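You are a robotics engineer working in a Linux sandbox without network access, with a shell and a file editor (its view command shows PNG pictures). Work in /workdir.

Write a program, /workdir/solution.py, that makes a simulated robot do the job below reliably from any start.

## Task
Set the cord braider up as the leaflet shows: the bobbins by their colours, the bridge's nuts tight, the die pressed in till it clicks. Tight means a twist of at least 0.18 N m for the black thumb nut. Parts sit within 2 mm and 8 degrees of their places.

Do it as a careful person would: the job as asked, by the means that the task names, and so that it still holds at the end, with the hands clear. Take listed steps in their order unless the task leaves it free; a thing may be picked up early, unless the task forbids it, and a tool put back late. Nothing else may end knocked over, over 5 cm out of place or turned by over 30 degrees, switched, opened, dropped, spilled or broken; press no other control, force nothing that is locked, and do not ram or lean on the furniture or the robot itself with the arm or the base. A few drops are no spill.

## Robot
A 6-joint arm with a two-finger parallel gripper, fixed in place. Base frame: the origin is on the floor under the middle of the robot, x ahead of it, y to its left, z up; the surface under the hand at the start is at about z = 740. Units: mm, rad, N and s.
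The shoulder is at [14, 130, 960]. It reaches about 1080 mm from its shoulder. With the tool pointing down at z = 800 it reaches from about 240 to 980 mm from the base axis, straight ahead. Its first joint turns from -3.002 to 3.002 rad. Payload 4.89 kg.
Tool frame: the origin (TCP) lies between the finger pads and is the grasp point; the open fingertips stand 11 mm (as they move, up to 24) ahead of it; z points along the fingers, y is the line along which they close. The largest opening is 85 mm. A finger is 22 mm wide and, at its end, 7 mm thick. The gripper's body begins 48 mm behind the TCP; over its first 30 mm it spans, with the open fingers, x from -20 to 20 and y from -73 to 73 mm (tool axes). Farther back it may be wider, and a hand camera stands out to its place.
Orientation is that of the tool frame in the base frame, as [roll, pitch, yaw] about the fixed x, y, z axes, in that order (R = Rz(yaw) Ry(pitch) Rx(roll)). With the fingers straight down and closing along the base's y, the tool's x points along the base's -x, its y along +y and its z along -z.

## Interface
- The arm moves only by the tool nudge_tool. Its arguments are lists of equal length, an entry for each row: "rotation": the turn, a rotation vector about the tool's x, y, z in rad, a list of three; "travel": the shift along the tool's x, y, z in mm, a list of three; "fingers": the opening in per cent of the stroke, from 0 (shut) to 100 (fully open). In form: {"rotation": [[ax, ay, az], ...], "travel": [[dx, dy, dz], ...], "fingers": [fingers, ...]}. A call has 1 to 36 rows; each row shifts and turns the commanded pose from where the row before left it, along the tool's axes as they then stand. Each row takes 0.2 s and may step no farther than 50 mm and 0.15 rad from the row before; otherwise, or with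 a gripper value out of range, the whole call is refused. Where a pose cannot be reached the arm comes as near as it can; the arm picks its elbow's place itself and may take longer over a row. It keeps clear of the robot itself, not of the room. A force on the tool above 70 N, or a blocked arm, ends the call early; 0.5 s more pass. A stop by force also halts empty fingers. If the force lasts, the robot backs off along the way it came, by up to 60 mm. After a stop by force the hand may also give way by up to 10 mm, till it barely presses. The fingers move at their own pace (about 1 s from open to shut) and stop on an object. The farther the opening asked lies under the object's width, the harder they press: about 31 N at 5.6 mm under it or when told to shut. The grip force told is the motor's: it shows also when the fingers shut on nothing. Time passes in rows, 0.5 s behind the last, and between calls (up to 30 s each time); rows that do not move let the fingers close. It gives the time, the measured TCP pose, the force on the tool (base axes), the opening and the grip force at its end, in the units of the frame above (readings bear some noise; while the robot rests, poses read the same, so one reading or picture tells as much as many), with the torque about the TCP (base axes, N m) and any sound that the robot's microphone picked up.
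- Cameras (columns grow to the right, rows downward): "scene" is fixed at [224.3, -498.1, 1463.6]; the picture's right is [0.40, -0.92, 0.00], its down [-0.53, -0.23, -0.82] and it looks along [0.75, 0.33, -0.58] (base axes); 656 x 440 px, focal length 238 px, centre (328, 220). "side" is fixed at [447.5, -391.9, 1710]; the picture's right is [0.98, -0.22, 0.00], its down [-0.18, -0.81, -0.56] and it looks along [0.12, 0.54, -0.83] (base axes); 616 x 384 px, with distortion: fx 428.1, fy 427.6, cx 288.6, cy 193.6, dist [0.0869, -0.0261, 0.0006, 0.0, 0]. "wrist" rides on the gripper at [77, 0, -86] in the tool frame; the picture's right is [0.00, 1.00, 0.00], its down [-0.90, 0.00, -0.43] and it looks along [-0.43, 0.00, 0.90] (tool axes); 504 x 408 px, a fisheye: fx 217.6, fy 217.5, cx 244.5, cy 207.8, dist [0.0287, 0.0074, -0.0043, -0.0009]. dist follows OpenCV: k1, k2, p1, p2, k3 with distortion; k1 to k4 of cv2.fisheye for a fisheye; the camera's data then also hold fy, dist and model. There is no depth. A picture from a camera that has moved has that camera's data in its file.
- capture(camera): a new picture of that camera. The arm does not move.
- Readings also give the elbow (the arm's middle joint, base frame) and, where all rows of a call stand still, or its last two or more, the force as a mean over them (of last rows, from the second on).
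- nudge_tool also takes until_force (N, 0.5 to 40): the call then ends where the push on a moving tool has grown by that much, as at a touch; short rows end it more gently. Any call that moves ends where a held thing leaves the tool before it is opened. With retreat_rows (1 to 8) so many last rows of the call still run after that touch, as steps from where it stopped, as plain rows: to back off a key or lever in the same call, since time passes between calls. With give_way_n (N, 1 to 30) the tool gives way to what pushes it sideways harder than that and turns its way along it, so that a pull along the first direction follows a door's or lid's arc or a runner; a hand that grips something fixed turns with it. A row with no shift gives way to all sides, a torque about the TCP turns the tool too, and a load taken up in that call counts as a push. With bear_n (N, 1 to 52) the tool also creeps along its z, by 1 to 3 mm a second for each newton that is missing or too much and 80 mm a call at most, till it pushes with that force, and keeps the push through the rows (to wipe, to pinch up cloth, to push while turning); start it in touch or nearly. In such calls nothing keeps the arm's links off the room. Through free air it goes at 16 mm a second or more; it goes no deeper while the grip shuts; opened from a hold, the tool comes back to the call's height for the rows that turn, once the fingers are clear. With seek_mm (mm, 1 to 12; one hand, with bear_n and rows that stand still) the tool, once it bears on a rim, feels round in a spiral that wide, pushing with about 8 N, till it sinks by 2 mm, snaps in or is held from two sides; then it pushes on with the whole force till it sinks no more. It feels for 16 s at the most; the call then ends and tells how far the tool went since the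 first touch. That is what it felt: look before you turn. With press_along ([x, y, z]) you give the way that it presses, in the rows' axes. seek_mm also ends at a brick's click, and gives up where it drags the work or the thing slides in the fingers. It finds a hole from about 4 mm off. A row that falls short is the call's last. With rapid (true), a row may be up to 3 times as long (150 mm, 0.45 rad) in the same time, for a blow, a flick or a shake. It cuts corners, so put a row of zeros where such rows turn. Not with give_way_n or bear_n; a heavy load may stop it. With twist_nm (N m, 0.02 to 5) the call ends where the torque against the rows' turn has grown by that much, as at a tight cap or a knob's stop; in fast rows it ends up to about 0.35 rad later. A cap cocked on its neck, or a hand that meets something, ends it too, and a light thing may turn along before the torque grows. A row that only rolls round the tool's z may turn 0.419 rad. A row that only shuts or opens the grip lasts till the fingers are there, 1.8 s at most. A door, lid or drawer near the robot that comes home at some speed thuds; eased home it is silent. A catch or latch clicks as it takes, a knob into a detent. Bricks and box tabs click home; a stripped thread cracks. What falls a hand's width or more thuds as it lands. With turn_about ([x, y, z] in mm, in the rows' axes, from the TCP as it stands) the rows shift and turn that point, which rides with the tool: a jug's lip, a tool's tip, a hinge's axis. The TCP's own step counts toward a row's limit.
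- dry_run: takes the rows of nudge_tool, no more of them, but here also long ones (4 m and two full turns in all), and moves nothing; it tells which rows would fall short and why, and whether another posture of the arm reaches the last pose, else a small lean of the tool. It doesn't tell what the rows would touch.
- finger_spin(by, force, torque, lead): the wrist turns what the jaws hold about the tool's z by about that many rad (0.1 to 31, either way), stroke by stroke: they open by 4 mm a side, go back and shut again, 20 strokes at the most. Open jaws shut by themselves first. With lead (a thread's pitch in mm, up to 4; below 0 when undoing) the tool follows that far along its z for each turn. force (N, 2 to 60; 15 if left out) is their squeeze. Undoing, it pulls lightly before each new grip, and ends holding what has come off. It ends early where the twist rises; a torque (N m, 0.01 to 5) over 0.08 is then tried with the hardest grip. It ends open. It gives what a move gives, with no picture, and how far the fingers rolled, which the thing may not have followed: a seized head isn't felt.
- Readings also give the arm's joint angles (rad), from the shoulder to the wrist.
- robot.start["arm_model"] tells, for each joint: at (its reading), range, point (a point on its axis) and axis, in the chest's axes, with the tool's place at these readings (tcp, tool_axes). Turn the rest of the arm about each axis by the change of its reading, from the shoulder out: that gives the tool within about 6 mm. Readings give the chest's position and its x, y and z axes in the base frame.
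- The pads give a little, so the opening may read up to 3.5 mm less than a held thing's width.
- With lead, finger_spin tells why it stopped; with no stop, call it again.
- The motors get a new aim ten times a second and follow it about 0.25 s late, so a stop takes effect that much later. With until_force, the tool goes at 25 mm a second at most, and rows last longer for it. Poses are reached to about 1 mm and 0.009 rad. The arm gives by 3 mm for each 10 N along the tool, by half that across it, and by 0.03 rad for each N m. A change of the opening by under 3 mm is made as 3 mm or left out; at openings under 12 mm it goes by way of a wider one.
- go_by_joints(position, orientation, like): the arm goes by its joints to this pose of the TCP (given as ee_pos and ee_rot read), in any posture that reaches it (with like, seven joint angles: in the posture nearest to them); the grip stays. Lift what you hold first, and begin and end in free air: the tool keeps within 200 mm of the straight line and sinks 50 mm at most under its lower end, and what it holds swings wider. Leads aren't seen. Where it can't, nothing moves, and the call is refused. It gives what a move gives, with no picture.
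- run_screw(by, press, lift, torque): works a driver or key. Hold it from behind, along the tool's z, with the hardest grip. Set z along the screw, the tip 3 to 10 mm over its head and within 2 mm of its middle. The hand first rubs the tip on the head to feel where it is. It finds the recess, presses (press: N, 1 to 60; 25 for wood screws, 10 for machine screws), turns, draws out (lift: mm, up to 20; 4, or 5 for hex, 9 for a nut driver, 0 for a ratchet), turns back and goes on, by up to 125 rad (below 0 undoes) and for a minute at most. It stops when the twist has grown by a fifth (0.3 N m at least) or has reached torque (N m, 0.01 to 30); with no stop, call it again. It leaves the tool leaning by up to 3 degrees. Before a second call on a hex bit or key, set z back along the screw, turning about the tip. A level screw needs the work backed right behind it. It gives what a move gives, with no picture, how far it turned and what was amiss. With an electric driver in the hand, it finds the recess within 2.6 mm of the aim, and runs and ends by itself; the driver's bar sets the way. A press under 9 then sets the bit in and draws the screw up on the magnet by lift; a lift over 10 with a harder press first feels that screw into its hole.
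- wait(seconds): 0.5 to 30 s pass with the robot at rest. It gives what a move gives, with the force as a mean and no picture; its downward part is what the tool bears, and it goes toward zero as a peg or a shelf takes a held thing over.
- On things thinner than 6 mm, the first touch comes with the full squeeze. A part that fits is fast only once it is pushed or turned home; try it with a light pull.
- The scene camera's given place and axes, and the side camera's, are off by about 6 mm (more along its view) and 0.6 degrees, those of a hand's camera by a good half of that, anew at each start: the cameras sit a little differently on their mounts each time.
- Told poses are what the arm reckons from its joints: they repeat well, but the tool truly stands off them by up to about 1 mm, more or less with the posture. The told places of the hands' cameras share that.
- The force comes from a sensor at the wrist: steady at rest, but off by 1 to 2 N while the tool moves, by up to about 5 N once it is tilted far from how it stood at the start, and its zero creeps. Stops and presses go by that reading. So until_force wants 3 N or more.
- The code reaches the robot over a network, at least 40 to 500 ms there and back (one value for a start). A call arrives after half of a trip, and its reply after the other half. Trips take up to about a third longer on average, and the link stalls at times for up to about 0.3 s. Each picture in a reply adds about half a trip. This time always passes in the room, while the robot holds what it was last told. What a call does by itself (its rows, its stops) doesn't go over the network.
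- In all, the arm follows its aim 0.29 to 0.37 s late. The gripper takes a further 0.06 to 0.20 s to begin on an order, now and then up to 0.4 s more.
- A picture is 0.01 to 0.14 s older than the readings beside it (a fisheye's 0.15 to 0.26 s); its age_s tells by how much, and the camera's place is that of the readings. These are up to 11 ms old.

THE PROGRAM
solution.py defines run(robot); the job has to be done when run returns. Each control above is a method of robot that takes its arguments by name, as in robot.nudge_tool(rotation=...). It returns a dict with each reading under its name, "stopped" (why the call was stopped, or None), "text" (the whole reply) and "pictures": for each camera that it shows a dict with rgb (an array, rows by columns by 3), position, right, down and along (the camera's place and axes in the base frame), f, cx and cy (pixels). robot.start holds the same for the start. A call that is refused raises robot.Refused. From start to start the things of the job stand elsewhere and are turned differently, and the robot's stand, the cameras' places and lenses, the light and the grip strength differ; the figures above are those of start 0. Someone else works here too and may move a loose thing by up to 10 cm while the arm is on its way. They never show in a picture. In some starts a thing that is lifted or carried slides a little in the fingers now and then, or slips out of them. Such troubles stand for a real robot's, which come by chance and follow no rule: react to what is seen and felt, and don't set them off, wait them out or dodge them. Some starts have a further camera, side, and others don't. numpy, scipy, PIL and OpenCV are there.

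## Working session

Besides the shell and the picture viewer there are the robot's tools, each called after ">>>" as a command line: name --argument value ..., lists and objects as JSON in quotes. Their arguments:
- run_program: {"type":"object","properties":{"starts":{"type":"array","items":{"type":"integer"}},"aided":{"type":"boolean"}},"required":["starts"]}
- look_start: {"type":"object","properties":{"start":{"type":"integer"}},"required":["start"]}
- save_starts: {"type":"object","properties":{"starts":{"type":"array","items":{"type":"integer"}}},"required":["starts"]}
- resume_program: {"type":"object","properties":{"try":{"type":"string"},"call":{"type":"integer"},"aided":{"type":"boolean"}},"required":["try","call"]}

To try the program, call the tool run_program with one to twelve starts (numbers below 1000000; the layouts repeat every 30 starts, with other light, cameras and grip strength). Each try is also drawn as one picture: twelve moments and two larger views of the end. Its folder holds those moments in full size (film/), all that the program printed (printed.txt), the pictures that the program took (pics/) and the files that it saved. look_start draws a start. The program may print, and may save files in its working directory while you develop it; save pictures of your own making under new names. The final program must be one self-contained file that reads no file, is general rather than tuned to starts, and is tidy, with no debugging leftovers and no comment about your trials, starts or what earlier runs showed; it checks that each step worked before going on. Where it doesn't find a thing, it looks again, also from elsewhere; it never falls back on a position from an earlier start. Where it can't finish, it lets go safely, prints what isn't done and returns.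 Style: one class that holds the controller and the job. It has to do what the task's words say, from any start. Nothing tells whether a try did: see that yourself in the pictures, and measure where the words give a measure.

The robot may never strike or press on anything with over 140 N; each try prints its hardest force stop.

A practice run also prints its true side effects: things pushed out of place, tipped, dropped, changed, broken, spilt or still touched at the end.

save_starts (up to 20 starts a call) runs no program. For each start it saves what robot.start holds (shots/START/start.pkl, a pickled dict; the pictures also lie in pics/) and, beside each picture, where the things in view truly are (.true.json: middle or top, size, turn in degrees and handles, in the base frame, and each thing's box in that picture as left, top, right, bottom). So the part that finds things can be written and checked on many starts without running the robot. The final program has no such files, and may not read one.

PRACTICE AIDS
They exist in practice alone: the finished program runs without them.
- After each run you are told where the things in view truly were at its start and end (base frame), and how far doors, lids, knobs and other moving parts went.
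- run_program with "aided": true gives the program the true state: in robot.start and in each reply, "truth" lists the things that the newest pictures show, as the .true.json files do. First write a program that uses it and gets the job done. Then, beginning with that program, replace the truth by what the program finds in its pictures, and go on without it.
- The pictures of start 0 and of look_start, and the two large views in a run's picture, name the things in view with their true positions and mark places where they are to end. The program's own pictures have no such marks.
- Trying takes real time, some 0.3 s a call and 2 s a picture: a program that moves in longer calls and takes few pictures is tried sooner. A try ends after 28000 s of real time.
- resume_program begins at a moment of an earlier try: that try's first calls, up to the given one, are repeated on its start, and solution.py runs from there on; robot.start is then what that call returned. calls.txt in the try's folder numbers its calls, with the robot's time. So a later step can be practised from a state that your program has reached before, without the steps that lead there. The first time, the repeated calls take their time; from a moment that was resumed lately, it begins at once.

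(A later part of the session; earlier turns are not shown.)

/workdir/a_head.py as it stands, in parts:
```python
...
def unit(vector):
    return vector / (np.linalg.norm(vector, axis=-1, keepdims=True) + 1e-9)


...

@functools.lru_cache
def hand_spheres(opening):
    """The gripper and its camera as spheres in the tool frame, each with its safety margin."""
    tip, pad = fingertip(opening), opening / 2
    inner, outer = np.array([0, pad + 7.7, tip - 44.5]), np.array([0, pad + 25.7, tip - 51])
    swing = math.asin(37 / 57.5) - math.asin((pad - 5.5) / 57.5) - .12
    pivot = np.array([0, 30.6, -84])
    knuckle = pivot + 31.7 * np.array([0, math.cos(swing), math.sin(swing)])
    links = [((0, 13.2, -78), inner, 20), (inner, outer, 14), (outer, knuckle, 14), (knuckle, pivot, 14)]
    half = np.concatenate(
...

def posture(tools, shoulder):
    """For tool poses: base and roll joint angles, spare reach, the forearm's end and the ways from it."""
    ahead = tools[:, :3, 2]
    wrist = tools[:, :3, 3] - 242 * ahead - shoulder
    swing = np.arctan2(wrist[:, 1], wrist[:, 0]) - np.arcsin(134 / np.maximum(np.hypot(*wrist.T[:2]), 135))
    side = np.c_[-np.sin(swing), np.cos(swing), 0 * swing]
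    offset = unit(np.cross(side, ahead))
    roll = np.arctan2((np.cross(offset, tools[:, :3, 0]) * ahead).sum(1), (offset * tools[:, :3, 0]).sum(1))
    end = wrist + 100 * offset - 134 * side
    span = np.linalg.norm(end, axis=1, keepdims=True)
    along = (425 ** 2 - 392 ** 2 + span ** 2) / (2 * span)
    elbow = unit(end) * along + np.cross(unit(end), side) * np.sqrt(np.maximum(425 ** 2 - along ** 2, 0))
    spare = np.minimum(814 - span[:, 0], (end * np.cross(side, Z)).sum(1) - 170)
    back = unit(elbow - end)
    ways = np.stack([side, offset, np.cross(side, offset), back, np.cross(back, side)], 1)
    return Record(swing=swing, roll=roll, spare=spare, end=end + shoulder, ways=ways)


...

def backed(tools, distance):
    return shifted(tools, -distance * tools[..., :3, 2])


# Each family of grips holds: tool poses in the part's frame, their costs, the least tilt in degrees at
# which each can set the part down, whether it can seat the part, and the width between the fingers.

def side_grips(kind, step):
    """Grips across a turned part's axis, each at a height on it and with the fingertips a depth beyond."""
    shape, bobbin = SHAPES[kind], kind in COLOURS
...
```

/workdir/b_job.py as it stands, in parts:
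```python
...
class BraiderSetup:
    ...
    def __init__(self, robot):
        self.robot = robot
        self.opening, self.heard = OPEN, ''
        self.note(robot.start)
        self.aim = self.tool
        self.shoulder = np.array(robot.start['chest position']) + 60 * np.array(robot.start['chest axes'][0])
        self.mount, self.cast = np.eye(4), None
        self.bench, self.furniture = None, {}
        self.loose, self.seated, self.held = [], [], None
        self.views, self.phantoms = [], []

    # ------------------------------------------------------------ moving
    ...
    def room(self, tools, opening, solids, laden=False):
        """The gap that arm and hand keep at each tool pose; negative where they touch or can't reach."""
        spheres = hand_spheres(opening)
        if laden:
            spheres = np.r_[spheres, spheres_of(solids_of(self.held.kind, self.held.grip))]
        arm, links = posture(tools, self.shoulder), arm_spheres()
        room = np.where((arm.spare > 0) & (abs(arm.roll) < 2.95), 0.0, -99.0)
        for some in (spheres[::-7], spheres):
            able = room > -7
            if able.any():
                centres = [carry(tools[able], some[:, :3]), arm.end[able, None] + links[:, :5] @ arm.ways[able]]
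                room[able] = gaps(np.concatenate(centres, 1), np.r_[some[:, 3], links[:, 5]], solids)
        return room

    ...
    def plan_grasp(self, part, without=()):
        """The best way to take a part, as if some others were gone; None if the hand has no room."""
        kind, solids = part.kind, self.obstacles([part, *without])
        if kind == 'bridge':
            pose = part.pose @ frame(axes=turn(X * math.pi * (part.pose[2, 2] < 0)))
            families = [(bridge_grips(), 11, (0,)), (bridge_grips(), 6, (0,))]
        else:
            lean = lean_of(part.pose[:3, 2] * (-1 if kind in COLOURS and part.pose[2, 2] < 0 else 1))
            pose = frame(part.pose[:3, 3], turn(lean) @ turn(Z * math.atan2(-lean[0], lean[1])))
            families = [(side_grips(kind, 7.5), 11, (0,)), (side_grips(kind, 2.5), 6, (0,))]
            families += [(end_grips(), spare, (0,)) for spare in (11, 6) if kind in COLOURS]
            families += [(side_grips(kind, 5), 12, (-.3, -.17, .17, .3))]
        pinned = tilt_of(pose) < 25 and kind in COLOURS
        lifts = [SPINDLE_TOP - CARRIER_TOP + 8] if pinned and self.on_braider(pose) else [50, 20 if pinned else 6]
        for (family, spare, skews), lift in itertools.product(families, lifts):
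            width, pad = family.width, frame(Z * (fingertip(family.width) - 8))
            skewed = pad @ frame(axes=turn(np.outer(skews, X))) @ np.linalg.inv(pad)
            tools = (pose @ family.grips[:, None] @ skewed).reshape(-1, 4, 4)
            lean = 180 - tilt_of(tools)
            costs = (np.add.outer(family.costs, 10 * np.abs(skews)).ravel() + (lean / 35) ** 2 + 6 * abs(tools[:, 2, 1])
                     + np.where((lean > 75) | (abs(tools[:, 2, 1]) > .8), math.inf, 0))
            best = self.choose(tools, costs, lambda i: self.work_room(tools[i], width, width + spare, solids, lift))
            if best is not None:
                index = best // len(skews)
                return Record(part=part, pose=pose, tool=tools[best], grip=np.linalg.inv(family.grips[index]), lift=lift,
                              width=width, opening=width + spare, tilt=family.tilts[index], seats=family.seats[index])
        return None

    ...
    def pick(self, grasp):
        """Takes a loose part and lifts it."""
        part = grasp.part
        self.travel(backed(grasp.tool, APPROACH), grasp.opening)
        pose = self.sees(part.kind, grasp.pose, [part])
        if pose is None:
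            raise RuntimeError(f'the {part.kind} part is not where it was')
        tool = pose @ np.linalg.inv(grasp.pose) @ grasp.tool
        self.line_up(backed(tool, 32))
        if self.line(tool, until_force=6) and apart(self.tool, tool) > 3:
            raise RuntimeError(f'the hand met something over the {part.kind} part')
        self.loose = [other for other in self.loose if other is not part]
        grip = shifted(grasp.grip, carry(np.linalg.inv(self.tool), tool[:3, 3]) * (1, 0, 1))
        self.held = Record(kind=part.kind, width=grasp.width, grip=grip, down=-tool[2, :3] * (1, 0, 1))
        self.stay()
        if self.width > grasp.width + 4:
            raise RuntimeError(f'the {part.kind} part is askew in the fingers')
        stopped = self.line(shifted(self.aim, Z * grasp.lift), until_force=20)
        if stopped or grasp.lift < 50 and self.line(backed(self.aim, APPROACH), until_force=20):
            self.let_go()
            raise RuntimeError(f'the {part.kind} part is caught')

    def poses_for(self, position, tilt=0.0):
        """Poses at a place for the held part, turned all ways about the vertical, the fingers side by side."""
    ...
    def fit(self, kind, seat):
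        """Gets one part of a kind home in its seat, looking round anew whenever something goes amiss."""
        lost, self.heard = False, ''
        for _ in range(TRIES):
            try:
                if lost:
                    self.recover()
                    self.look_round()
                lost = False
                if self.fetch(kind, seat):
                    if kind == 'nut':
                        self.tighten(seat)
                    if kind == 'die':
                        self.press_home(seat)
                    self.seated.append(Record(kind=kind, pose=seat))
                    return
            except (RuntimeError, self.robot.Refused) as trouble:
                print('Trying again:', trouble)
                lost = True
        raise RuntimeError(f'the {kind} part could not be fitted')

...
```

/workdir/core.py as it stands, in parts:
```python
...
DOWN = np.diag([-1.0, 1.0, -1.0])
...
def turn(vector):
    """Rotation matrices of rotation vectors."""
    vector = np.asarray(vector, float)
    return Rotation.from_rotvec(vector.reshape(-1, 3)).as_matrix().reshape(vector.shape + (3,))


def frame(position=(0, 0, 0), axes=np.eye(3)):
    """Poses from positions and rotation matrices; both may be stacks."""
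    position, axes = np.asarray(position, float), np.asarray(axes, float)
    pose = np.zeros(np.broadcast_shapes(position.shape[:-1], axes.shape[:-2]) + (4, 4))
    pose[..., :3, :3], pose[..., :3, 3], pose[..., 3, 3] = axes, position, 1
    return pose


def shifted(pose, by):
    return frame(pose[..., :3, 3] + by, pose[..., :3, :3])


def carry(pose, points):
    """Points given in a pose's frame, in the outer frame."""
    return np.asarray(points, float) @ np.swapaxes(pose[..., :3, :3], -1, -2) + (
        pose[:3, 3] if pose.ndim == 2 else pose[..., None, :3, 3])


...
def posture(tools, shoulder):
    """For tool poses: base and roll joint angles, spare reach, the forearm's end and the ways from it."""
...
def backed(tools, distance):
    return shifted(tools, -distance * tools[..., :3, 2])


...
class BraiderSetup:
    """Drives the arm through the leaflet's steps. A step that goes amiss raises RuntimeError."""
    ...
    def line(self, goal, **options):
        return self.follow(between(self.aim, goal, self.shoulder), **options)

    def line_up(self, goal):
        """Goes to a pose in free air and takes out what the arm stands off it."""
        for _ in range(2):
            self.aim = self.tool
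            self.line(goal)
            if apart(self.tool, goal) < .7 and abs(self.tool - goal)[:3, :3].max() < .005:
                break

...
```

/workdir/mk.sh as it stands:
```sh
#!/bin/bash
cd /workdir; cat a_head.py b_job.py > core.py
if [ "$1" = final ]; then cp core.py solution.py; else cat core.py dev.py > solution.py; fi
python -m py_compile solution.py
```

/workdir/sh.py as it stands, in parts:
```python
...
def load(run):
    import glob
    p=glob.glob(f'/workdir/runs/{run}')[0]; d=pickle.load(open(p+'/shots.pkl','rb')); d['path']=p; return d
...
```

```bash
cd /workdir && ls runs/ | tail -30; ls runs/023_start19 runs/023_start19/pics | head -60; cat runs/023_start19/printed.txt | tail -40
```

```text
017_start24
017_start25
017_start26
017_start27
017_start29
018_start0
018_start14
018_start24
018_start4
019_start0
020_start0
020_start12
020_start16
020_start19
020_start22
020_start23
020_start24
020_start27
020_start28
020_start4
021_start28
022_start12
022_start19
022_start22
022_start24
022_start27
022_start28
022_start4
022_start8
023_start19
runs/023_start19:
calls.txt
film
film.png
pics
printed.txt
solution.py

runs/023_start19/pics:
190_scene.json
190_scene.png
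191_side.json
191_side.png
[929.5, 314.8, 793.3] [-3.138, 0.644, 3.092] [0.25, 1.1, 0.0, 1.08, 2.801, 1.751, 0.241] [424.9, 100.2, 1153.2]
0 [931.8, 314.8, 790.5] [-3.14, 0.646, 3.093] [0.248, 1.108, 0.0, 1.072, 2.805, 1.751, 0.239] [427.0, 99.8, 1150.0] None
1 [933.8, 314.5, 787.3] [-3.14, 0.646, 3.093] [0.248, 1.117, 0.0, 1.061, 2.803, 1.751, 0.239] [428.9, 100.0, 1146.0] None
2 [936.2, 314.4, 783.7] [-3.14, 0.646, 3.093] [0.246, 1.127, 0.0, 1.049, 2.801, 1.749, 0.239] [431.1, 101.0, 1141.9] None
3 [938.4, 314.3, 781.0] [-3.14, 0.646, 3.093] [0.246, 1.138, 0.0, 1.038, 2.8, 1.749, 0.237] [432.0, 101.1, 1138.9] None
4 [940.7, 314.0, 778.1] [-3.14, 0.646, 3.093] [0.244, 1.147, 0.0, 1.028, 2.798, 1.749, 0.237] [434.0, 101.0, 1135.0] None
5 [942.2, 313.8, 777.1] [-3.14, 0.649, 3.093] [0.244, 1.155, 0.0, 1.016, 2.798, 1.747, 0.236] [436.2, 100.8, 1131.0] None
6 [932.3, 311.9, 777.7] [-3.14, 0.648, 3.093] [0.244, 1.127, 0.0, 1.072, 2.824, 1.747, 0.236] [431.1, 100.0, 1142.1] stopped in row 1: the arm was blocked (forearm on something outside); the commanded pose is now the measured one
```

```bash
cd /workdir && python -c "
import cv2,numpy as np
a=cv2.imread('runs/023_start19/pics/190_scene.png'); b=cv2.imread('runs/023_start19/pics/191_side.png')
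print(a.shape,b.shape)
a=cv2.resize(a,None,fx=2,fy=2,interpolation=cv2.INTER_CUBIC); b=cv2.resize(b,None,fx=2,fy=2,interpolation=cv2.INTER_CUBIC)
W=max(a.shape[1],b.shape[1])
p=lambda x: np.pad(x,((0,0),(0,W-x.shape[1]),(0,0)))
cv2.imwrite('v/x.png',np.vstack([p(a),p(b)]))
"
```

```text
(440, 656, 3) (384, 616, 3)
```

View /workdir/v/x.png

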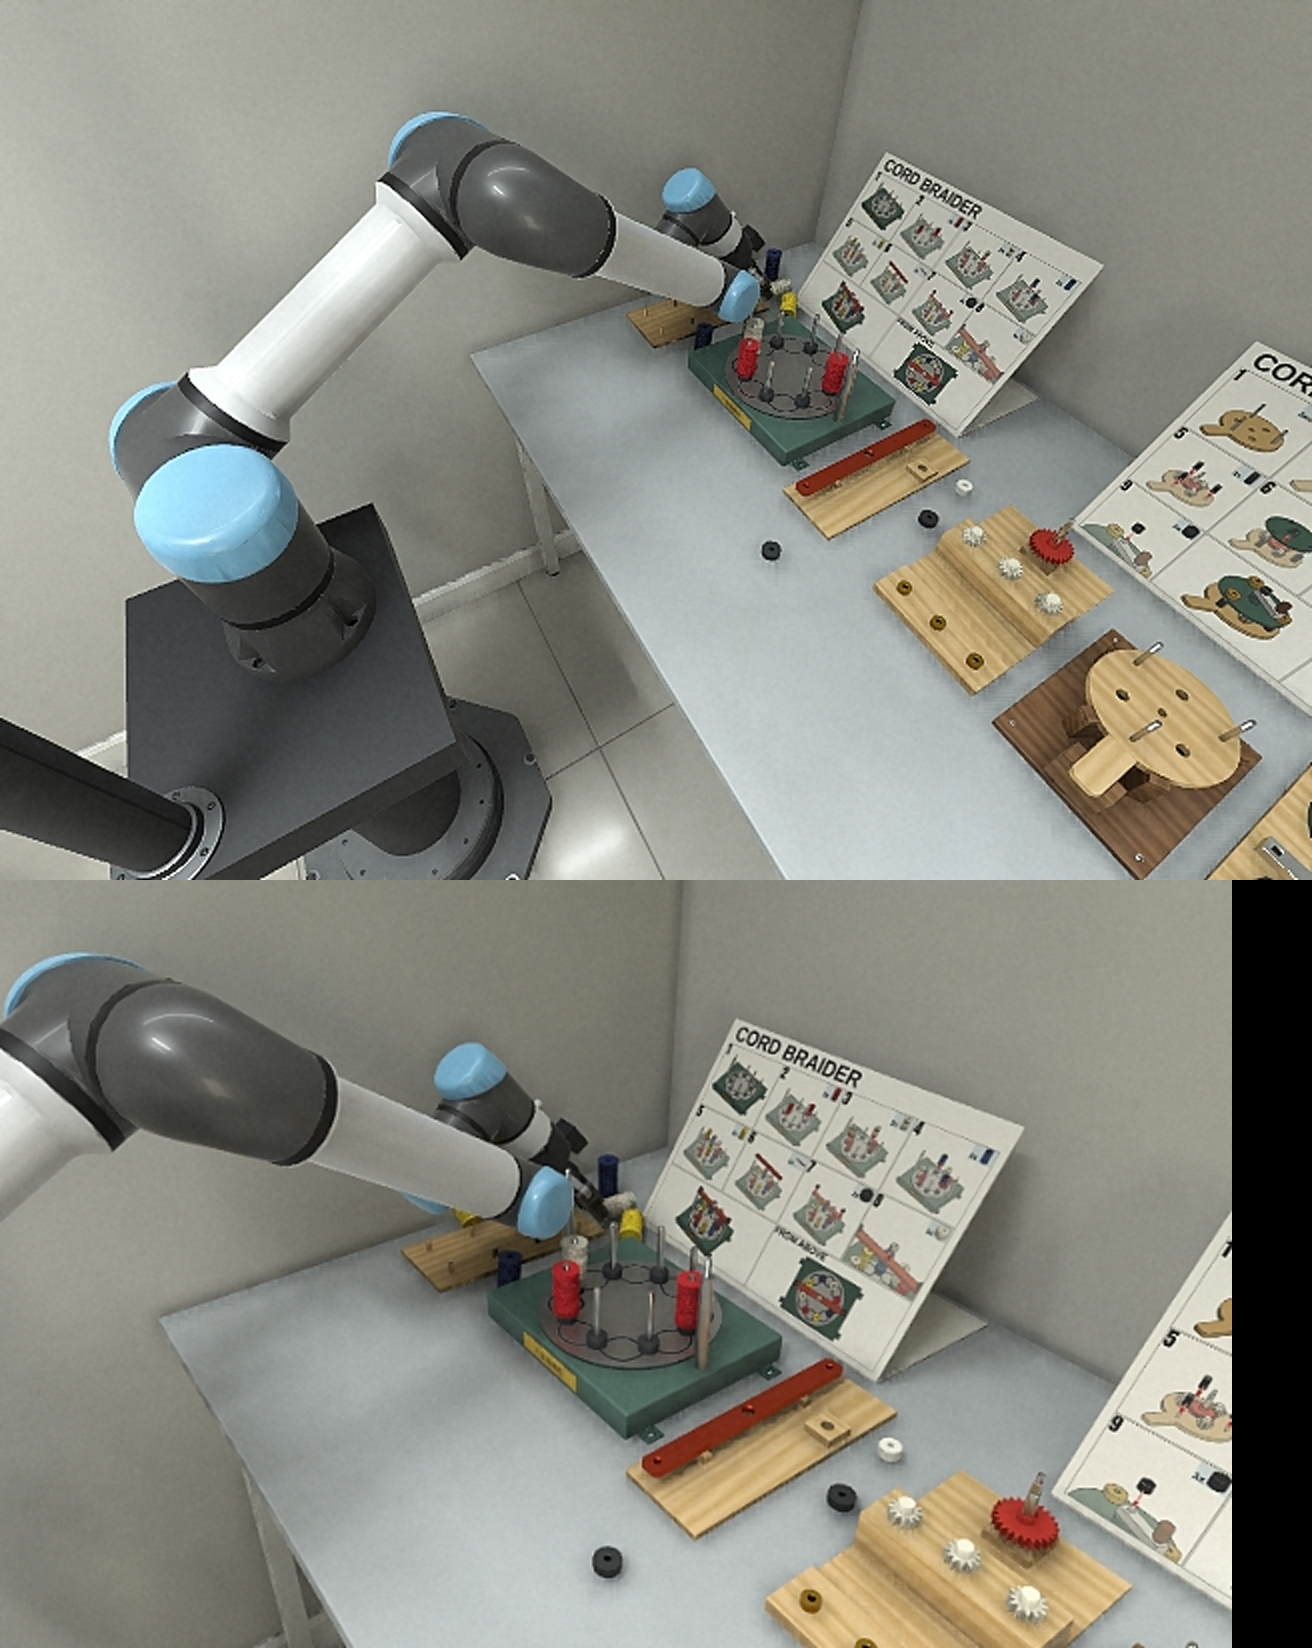

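```bash
cd /workdir && tail -25 runs/023_start19/solution.py; head -3 runs/023_start19/calls.txt; sed -n 186,192p runs/023_start19/calls.txt | cut -c1-200; python -c "
import pickle,numpy as np
d=pickle.load(open('runs/022_start19/shots.pkl','rb')); print(repr(d['bench']),d['shoulder'])"
```

```text
import numpy as np
def run(robot):
    r=robot.start
    print(r['ee_pos'],r['ee_rot'],r['joint angles'],r['elbow'])
    for i in range(8):
        r=robot.nudge_tool(rotation=[[0,0,0]],travel=[[0,0,4]],fingers=[47.7],until_force=6)
        print(i,r['ee_pos'],r['ee_rot'],r['joint angles'],r['elbow'],r['stopped'])
        if r['stopped']: break
    robot.capture(camera='scene')
    try: robot.capture(camera='side')
    except Exception as e: print(e)
1 4.7 s nudge_tool
2 5.8 s wait
3 5.8 s capture
array([[ 9.99999408e-01,  1.08801744e-03,  0.00000000e+00,
         8.18602165e+02],
       [-1.08801744e-03,  9.99999408e-01,  0.00000000e+00,
         7.49255507e+01],
       [ 0.00000000e+00,  0.00000000e+00,  1.00000000e+00,
         0.00000000e+00],
       [ 0.00000000e+00,  0.00000000e+00,  0.00000000e+00,
         1.00000000e+00]]) [ 59.9   0.  960. ]
```

```bash
cd /workdir && cat core.py > solution.py && cat >> solution.py <<'EOF'


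def run(robot):
    j=BraiderSetup(robot)
    j.shoulder=np.array([59.9,0,960.]); j.bench=frame((818.602,74.926,0),turn(Z*-.001088)); j.opening=41
    stud=carry(j.bench,(0,-120,912))
    j.line(backed(j.aim,70)); j.line(shifted(j.aim,Z*150))
    axes=turn(Z*-.3)@turn(-Y*1.4)@DOWN
    def tool_for(f,l,h):
        t=frame(stud+(150,100,150),axes)
        for _ in range(12):
            a=posture(t[None],j.shoulder); side=a.ways[0,0]; fw=np.cross(side,Z)
            t=shifted(t,stud-f*fw-l*side+h*Z-a.end[0])
        return t
    j.line(tool_for(0,0,130))
    for f in (-200,-100,-50,0,30,50,62):
        out=[]
        for l in (-68,-55,-40,-15,7,35,60):
            top=90+max(0,-f)*.8 if f<=0 else 72
            j.line(tool_for(f,l,top+30)); j.line_up(tool_for(f,l,top))
            res=None
            for h in np.arange(top-3,max(0,-f)*.6-2,-3):
                g=tool_for(f,l,h); st=j.line(g)
                a=posture(j.tool[None],j.shoulder); d=stud-a.end[0]
                if st or -d[2]-h>1.3:
                    res=d; break
            if res is None: out.append(f'{l}:none')
            else:
                side,_,_,back,under=a.ways[0]
                out.append(f'{l}:[h{-d[2]:.0f} lat{d@side:.0f} back{d@back:.0f} under{d@under:.0f}]'+('B' if st else ''))
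            j.aim=j.tool; j.line(shifted(j.tool,Z*30))
        print(f,' '.join(out))
EOF
```

```text
(no output)
```

>>> resume_program --try "022_start19" --call 189

```text
start 19: the program ran to its end; ended at 1351 s after 1120 calls; force stops 0; side effects: pressed on br machine with the arm or base; picture: runs/024_start19/film.png
truly, at the start (base frame, mm): scarlet bobbin middle [816.0, 249.0, 755.0], turned 3.0 degrees; ivory bobbin middle [742.0, 381.0, 776.0], turned -175.0 degrees; navy bobbin middle [1013.0, 369.0, 768.0], turned -57.0 degrees; lemon bobbin middle [960.0, 248.0, 755.0], turned -43.0 degrees; ivory bobbin middle [980.0, 311.0, 755.0], turned -92.0 degrees; scarlet bobbin middle [846.0, 368.0, 776.0], turned -92.0 degrees; lemon bobbin middle [796.0, 418.0, 766.0], turned 171.0 degrees; navy bobbin middle [751.0, 228.0, 770.0], turned 164.0 degrees; die bridge middle [818.0, -118.0, 762.0], turned 0.0 degrees; black thumb nut middle [597.0, -172.0, 747.0], turned 141.0 degrees; black thumb nut middle [818.0, -241.0, 747.0], turned 5.0 degrees; braiding die middle [902.0, -228.0, 749.0], turned -127.0 degrees
truly, at the end (base frame, mm): scarlet bobbin middle [846.0, 6.0, 820.0], turned 135.0 degrees; ivory bobbin middle [789.0, 143.0, 820.0], turned -171.0 degrees; navy bobbin middle [1013.0, 369.0, 768.0], turned -57.0 degrees; lemon bobbin middle [960.0, 248.0, 755.0], turned -43.0 degrees; ivory bobbin middle [980.0, 311.0, 755.0], turned -92.0 degrees; scarlet bobbin middle [750.0, 103.0, 820.0], turned -92.0 degrees; lemon bobbin middle [796.0, 418.0, 766.0], turned 171.0 degrees; navy bobbin middle [751.0, 228.0, 770.0], turned 164.0 degrees; die bridge middle [818.0, -118.0, 762.0], turned 0.0 degrees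; black thumb nut middle [597.0, -172.0, 747.0], turned 141.0 degrees; black thumb nut middle [818.0, -241.0, 747.0], turned 5.0 degrees; braiding die middle [902.0, -228.0, 749.0], turned -127.0 degrees; braider leaflet middle [1094.0, 58.0, 873.0], turned -93.0 degrees; bridge board middle [818.0, -145.0, 749.0], turned -90.0 degrees; pinion spindle middle [813.0, -305.0, 775.0], turned -90.0 degrees; drive gear middle [908.0, -360.0, 786.0], turned -90.0 degrees
-200 -68:none -55:[h54 lat-22 back54 under57]B -40:[h54 lat-22 back55 under56]B -15:[h57 lat-21 back56 under57]B 7:[h57 lat-19 back56 under58]B 35:[h57 lat-17 back56 under58]B 60:[h58 lat-14 back57 under58]B
-100 -68:[h58 lat-16 back56 under58]B -55:[h57 lat-18 back56 under58]B -40:[h58 lat-17 back56 under59]B -15:[h69 lat-16 back57 under69]B 7:[h57 lat-13 back55 under59]B 35:[h58 lat-7 back56 under59]B 60:[h71 lat1 back59 under69]B
-50 -68:none -55:none -40:[h38 lat-40 back41 under46] -15:[h51 lat-16 back42 under57] 7:[h128 lat8 back51 under128] 35:[h129 lat36 back51 under129] 60:[h45 lat58 back43 under52]
0 -68:[h14 lat-66 back-7 under12] -55:[h2 lat-56 back-1 under1] -40:[h35 lat-44 back-14 under32] -15:[h58 lat-16 back-22 under54] 7:[h62 lat6 back-23 under58] 35:[h57 lat35 back-21 under53] 60:[h37 lat60 back-16 under33]
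30 -68:[h2 lat-69 back-27 under-14] -55:[h5 lat-56 back-28 under-11] -40:[h32 lat-43 back-41 under13] -15:[h56 lat-16 back-52 under36] 7:[h60 lat8 back-55 under40] 35:[h54 lat34 back-53 under34] 60:[h23 lat62 back-39 under5]
50 -68:none -55:[h5 lat-54 back-44 under-25] -40:[h5 lat-39 back-45 under-24] -15:[h43 lat-15 back-66 under10] 7:[h49 lat8 back-68 under16] 35:[h39 lat36 back-64 under6] 60:none
62 -68:[h5 lat-69 back-53 under-34] -55:none -40:[h2 lat-40 back-51 under-35] -15:[h21 lat-16 back-63 under-19] 7:[h35 lat6 back-71 under-5] 35:[h16 lat34 back-60 under-23] 60:none
```

```bash
cd /workdir
python - <<'EOF'
import pickle,glob
f=sorted(glob.glob('shots/*/start.pkl'))[0]
d=pickle.load(open(f,'rb')); 
import pprint; pprint.pprint(d['arm_model'],width=200)
EOF
cat core.py > solution.py && cat >> solution.py <<'EOF'


def run(robot):
    j=BraiderSetup(robot)
    j.shoulder=np.array([59.9,0,960.]); j.bench=frame((818.602,74.926,0),turn(Z*-.001088)); j.opening=41
    stud=carry(j.bench,(0,-120,912))
    j.line(backed(j.aim,70)); j.line(shifted(j.aim,Z*150))
    def tool_for(f,l,h):
        t=frame(stud+(150,100,150),axes)
        for _ in range(12):
            a=posture(t[None],j.shoulder); side=a.ways[0,0]; fw=np.cross(side,Z)
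            t=shifted(t,stud-f*fw-l*side+h*Z-a.end[0])
        return t
    for lean,grid in ((1.57,[(f,l) for f in (0,25,42) for l in (75,100,134,160,178)]),(1.0,[(f,l) for f in (-42,-20,0,25,45) for l in (100,134,165)]+[(f,134) for f in (60,80,100,120)]),(2.7,[(f,l) for f in (-50,-90,-120,-140) for l in (105,134,165)])):
        axes=turn(Z*-.05)@turn(-Y*lean)@DOWN
        j.line(shifted(j.tool,Z*60)); j.line(tool_for(0,134,190))
        out=[]
        for f,l in grid:
            top=85 if lean<2 else 110
            j.line(tool_for(f,l,top+30)); j.line_up(tool_for(f,l,top))
            res=None
            for h in np.arange(top-3,-20 if f>55 else 0,-3):
                g=tool_for(f,l,h); st=j.line(g)
                a=posture(j.tool[None],j.shoulder); d=stud-a.end[0]
                if st or -d[2]-h>1.3:
                    res=d; break
            if res is None: out.append(f'{f},{l}:none')
            else:
                side,off,acr,back,under=a.ways[0]
                out.append(f'{f},{l}:[h{-d[2]:.0f} lat{d@side:.0f} off{d@off:.0f} acr{d@acr:.0f}]'+(st[:60] if st else ''))
            j.aim=j.tool; j.line(shifted(j.tool,Z*(top+30+d[2])))
        print(lean,' '.join(out))
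EOF
```

```text
{'at': [0.33807, -0.27349, 0.0, 1.85912, 1.58528, 1.57045, 0.33859],
 'axis': [[0.0, 0.0, 1.0], [-0.3316, 0.9434, 0.0], [0.0, 0.0, 0.0], [-0.3316, 0.9434, 0.0], [0.3316, -0.9434, 0.0], [-0.9434, -0.3316, 0.0004], [-0.0005, 0.0002, -1.0]],
 'point': [[60.0, 0.0, 0.0], [14.2, 130.2, 0.0], [14.2, 130.2, 0.0], [-50.6, -31.5, 409.2], [319.2, 98.5, 403.4], [277.0, 218.3, 403.4], [371.3, 251.5, 303.4]],
 'range': [[-2.96706, 2.96706], [-1.65806, 1.95477], [0.0, 0.0], [0.03491, 2.86234], [-1.15192, 4.76475], [-2.96706, 2.96706], [-3.05433, 3.05433]],
 'slides': [False, False, False, False, False, False, False],
 'tcp': [371.3, 251.5, 161.3],
 'tool_axes': [[-1.0, 0.0005, 0.0005], [0.0005, 1.0, 0.0002], [-0.0005, 0.0002, -1.0]]}
```

>>> resume_program --try "022_start19" --call 189

```text
start 19: the program ran to its end; ended at 1103 s after 838 calls; force stops 0; side effects: none; picture: runs/025_start19/film.png
truly, at the start (base frame, mm): scarlet bobbin middle [816.0, 249.0, 755.0], turned 3.0 degrees; ivory bobbin middle [742.0, 381.0, 776.0], turned -175.0 degrees; navy bobbin middle [1013.0, 369.0, 768.0], turned -57.0 degrees; lemon bobbin middle [960.0, 248.0, 755.0], turned -43.0 degrees; ivory bobbin middle [980.0, 311.0, 755.0], turned -92.0 degrees; scarlet bobbin middle [846.0, 368.0, 776.0], turned -92.0 degrees; lemon bobbin middle [796.0, 418.0, 766.0], turned 171.0 degrees; navy bobbin middle [751.0, 228.0, 770.0], turned 164.0 degrees; die bridge middle [818.0, -118.0, 762.0], turned 0.0 degrees; black thumb nut middle [597.0, -172.0, 747.0], turned 141.0 degrees; black thumb nut middle [818.0, -241.0, 747.0], turned 5.0 degrees; braiding die middle [902.0, -228.0, 749.0], turned -127.0 degrees
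truly, at the end (base frame, mm): scarlet bobbin middle [846.0, 6.0, 820.0], turned 135.0 degrees; ivory bobbin middle [789.0, 143.0, 820.0], turned -171.0 degrees; navy bobbin middle [1013.0, 369.0, 768.0], turned -57.0 degrees; lemon bobbin middle [960.0, 248.0, 755.0], turned -43.0 degrees; ivory bobbin middle [980.0, 311.0, 755.0], turned -92.0 degrees; scarlet bobbin middle [750.0, 103.0, 820.0], turned -92.0 degrees; lemon bobbin middle [796.0, 418.0, 766.0], turned 171.0 degrees; navy bobbin middle [751.0, 228.0, 770.0], turned 164.0 degrees; die bridge middle [818.0, -118.0, 762.0], turned 0.0 degrees; black thumb nut middle [597.0, -172.0, 747.0], turned 141.0 degrees; black thumb nut middle [818.0, -241.0, 747.0], turned 5.0 degrees; braiding die middle [902.0, -228.0, 749.0], turned -127.0 degrees
1.57 0,75:[h41 lat74 off41 acr-1] 0,100:[h56 lat100 off56 acr0] 0,134:[h56 lat132 off56 acr1] 0,160:[h54 lat161 off54 acr0] 0,178:none 25,75:[h31 lat75 off31 acr-24] 25,100:[h42 lat100 off42 acr-26] 25,134:[h55 lat134 off55 acr-25] 25,160:[h46 lat161 off47 acr-25] 25,178:none 42,75:none 42,100:none 42,134:[h25 lat135 off25 acr-42] 42,160:none 42,178:none
1.0 -42,100:[h84 lat101 off93 acr-10] -42,134:[h73 lat132 off83 acr-6] -42,165:[h85 lat166 off94 acr-12] -20,100:[h75 lat101 off74 acr-25] -20,134:[h72 lat134 off70 acr-23] -20,165:[h60 lat166 off60 acr-17] 0,100:[h51 lat101 off42 acr-29] 0,134:[h62 lat133 off52 acr-34] 0,165:[h39 lat166 off32 acr-22] 25,100:[h29 lat100 off11 acr-37] 25,134:[h37 lat134 off17 acr-41] 25,165:[h14 lat165 off-2 acr-29] 45,100:[h33 lat101 off2 acr-56] 45,134:[h72 lat134 off35 acr-77] 45,165:none 60,134:[h74 lat134 off29 acr-91] 80,134:none 100,134:[h-11 lat131 off-64 acr-78] 120,134:[h73 lat134 off-6 acr-140]
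2.7 -50,105:[h7 lat105 off-42 acr28] -50,134:[h19 lat133 off-37 acr38] -50,165:none -90,105:[h130 lat132 off-3 acr145] -90,134:[h132 lat135 off-1 acr147] -90,165:[h127 lat149 off-6 acr144] -120,105:[h134 lat145 off1 acr149] -120,134:[h134 lat144 off2 acr150] -120,165:[h135 lat148 off1 acr150] -140,105:[h135 lat146 off3 acr151] -140,134:[h135 lat145 off4 acr151] -140,165:[h136 lat147 off4 acr151]
```

```bash
cd /workdir && python - <<'EOF'
s=open('a_head.py').read()
old=s[s.index("@functools.lru_cache\ndef arm_spheres"):s.index("def posture(")]
new='''@functools.lru_cache
def arm_spheres():
    """Wrist and forearm as spheres: how far each lies along the four ways of a posture, and its radius."""
    rows = [(134, k, 0, 0, 45) for k in (-112, -80, -50, -20, 12)] + [(k, 0, 0, 0, 45) for k in (100, 75)]
    rows += [(134 + 20 * math.cos(a), 35, 20 * math.sin(a), 0, 25) for a in np.radians(np.arange(0, 360, 45))]
    return np.array(rows + [(7.5, 0, 0, k, 63) for k in range(-8, 390, 25)])


'''
s=s.replace(old,new)
s=s.replace("""    back = unit(elbow - end)
    ways = np.stack([side, offset, np.cross(side, offset), back, np.cross(back, side)], 1)
""","""    ways = np.stack([side, offset, np.cross(side, offset), unit(elbow - end)], 1)
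""")
open('a_head.py','w').write(s)
s=open('b_job.py').read()
s=s.replace("links[:, :5] @","links[:, :4] @").replace("links[:, 5]]","links[:, 4]]")
open('b_job.py','w').write(s)
EOF
./mk.sh; cat t13.py; cat off.py; ls v/*.pkl; nproc; free -g
```

```text
from off import *
import resource
for s in map(int,sys.argv[1:]):
    j=job(s); j.furniture,j.loose=pickle.load(open(f'v/stock{s}.pkl','rb')); o=f'{s} '; t=time.time()
    for p in sorted(j.loose,key=lambda p:list(COUNTS).index(p.kind)):
        g=j.plan_grasp(p); ti=tilt_of(p.pose)
        if g is None:
            o+=f'NONE:{p.kind}{loc(j,p.pose[:3,3]).round().astype(int)}T{ti:.0f} alone:{j.plan_grasp(p,j.loose) is not None} '
        else:
            lean=180-tilt_of(g.tool); beta=np.degrees(np.arccos(np.clip(-g.tool[:3,2]@g.pose[:3,2],-1,1)))
            rm=j.work_room(g.tool[None],g.width,g.opening,j.obstacles([p]),g.lift)[0]; sp=posture(g.tool[None],j.shoulder).spare[0]
            if sp<20 or rm<1 or lean>50 or g.lift<50 or g.opening-g.width!=11: o+=f'{p.kind[:3]}T{ti:.0f}:l{lean:.0f}b{beta:.0f}w{g.width}+{g.opening-g.width}^{g.lift}>{g.tilt:.0f}r{rm:.1f}s{sp:.0f}{"" if g.seats else "!"} '
        j.loose=[q for q in j.loose if q is not p]
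    print(o,f'{time.time()-t:.0f}s',resource.getrusage(0).ru_maxrss//1000,flush=True)
from core import *
import pickle, cal, vis, time, sys
np.set_printoptions(suppress=True,precision=2,linewidth=200)
C2=pickle.load(open('calib2.pkl','rb'))
KIND={'scarlet bobbin':'scarlet','ivory bobbin':'ivory','navy bobbin':'navy','lemon bobbin':'lemon','black thumb nut':'nut','braiding die':'die','die bridge':'bridge'}
class R: pass
def job(s):
    r=R(); r.start=pickle.load(open(f'shots/{s}/start.pkl','rb')); j=BraiderSetup(r)
    d=pickle.load(open(cal.surveys()[s],'rb')); disc,j.mount=C2[s]; j.bench=shifted(disc,-Z*disc[2,3]); vs=[]
    for c in d['views']:
        v=make_view(c); v.pose=v.told@j.mount; v.tool=frame(c['ee_pos'],Rotation.from_euler('xyz',c['ee_rot']).as_matrix()); mask_hand(v,v.tool,85); vs.append(v)
    j.views=[vs[i] for i in (3,2,1,0,4,5,6,7)]; j.take_cast(); j.tour=lambda st:[]
    j.truth=[(KIND.get(t['name'],t['name']),np.array(t['centre']),t['tilt'],t['yaw']) for t in d['truth']]
    return j
def loc(j,p): return carry(np.linalg.inv(j.bench),p)
v/stock0.pkl
v/stock1.pkl
v/stock10.pkl
v/stock11.pkl
v/stock12.pkl
v/stock13.pkl
v/stock14.pkl
v/stock15.pkl
v/stock16.pkl
v/stock17.pkl
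v/stock18.pkl
v/stock19.pkl
v/stock2.pkl
v/stock20.pkl
v/stock21.pkl
v/stock22.pkl
v/stock23.pkl
v/stock24.pkl
v/stock25.pkl
v/stock26.pkl
v/stock27.pkl
v/stock28.pkl
v/stock29.pkl
v/stock3.pkl
v/stock4.pkl
v/stock5.pkl
v/stock6.pkl
v/stock7.pkl
v/stock8.pkl
v/stock9.pkl
2
               total        used        free      shared  buff/cache   available
Mem:               3           0           3           0           0           3
Swap:              0           0           0
```

```bash
cd /workdir && export OMP_NUM_THREADS=1; (python t13.py $(seq 0 14) > v/g1.txt 2>&1 &  python t13.py $(seq 15 29) > v/g2.txt 2>&1; wait); cat v/g1.txt v/g2.txt
```

```text
0  1s 160
1  1s 167
2 navT0:l30b30w30+11^50>0r0.1s11  2s 167
3  1s 167
4  1s 167
5  1s 169
6  1s 169
7  2s 169
8 navT0:l38b38w30+11^50>0r0.6s2  1s 169
9 ivoT90:l37b53w30+11^50>0r1.0s77 navT0:l30b30w30+11^50>0r5.6s10  1s 169
10  1s 170
11  1s 170
12  2s 171
13  1s 171
14  1s 171
15 navT80:l42b120w30+11^50>0r2.4s10  2s 158
16  1s 165
17  1s 167
18  1s 171
19 navT0:l30b30w30+11^50>0r8.8s5 lemT116:l58b120w30+11^50>0r7.5s199  1s 171
20  1s 171
21  1s 171
22 navT0:l38b38w30+11^50>0r9.1s2! dieT52:l7b45w22+11^50>0r5.3s10!  1s 171
23 nutT157:l15b150w26+11^50>infr0.1s198!  1s 172
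24 ivoT0:l15b15w30+11^50>0r16.2s18  1s 172
25  2s 172
26  1s 172
27  1s 172
28 scaT0:l30b30w30+11^50>0r1.1s2! navT0:l38b38w30+6^50>0r1.7s1  1s 194
29  1s 194
```

```bash
cd /workdir && python - <<'EOF'
s=open('b_job.py').read()
s=s.replace("        self.views, self.phantoms = [], []\n","        self.views, self.phantoms, self.failed_grasps = [], [], []\n")
s=s.replace("""                     + np.where((lean > 75) | (abs(tools[:, 2, 1]) > .8), math.inf, 0))
""","""                     + np.where((lean > 75) | (abs(tools[:, 2, 1]) > .8), math.inf, 0)
                     + sum(15 * kinship(tools, failed) for failed in self.failed_grasps))
""")
s=s.replace("""        self.line_up(backed(tool, 32))
        if self.line(tool, until_force=6) and""","""        self.failed_grasps.append(tool)
        self.line_up(backed(tool, 32))
        if self.line(tool, until_force=6) and""")
s=s.replace("""            raise RuntimeError(f'the {part.kind} part is caught')
""","""            raise RuntimeError(f'the {part.kind} part is caught')
        self.failed_grasps.pop()
""")
s=s.replace("        lost, self.heard = False, ''\n","        lost, self.heard, self.failed_grasps = False, '', []\n")
open('b_job.py','w').write(s)
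s=open('a_head.py').read()
s=s.replace('''def backed(tools, distance):
    return shifted(tools, -distance * tools[..., :3, 2])
''','''def backed(tools, distance):
    return shifted(tools, -distance * tools[..., :3, 2])


def kinship(tools, other):
    """For each tool pose, from 0 to 1, how nearly it grasps as another does."""
    off = ((tools - other)[:, :3] ** 2).sum(1)
    return np.exp(-off[:, 3] / 15 ** 2 - off[:, 2] / .2 ** 2 - (1 - (tools[:, :3, 1] @ other[:3, 1]) ** 2) / .3 ** 2)
''')
open('a_head.py','w').write(s)
EOF
./mk.sh; OMP_NUM_THREADS=1 python t13.py 19 28; cat lg.sh
```

```text
19 navT0:l30b30w30+11^50>0r8.8s5 lemT116:l58b120w30+11^50>0r7.5s199  1s 161
28 scaT0:l30b30w30+11^50>0r1.1s2! navT0:l38b38w30+6^50>0r1.7s1  1s 188
#!/bin/bash
# short digest of a run's logs
for f in /workdir/runs/$1*/log.txt; do echo "== $f $(tail -1 $f | cut -d' ' -f1,2)"; grep -E 'RAISED|INJECT|REFUSED|Error|limit|blocked|>> (set_down|make_way)|review|feel_in' $f | grep -v -E '^\S+ \S+ +(fit) RAISED' | cut -c1-${2:-150}; done
```

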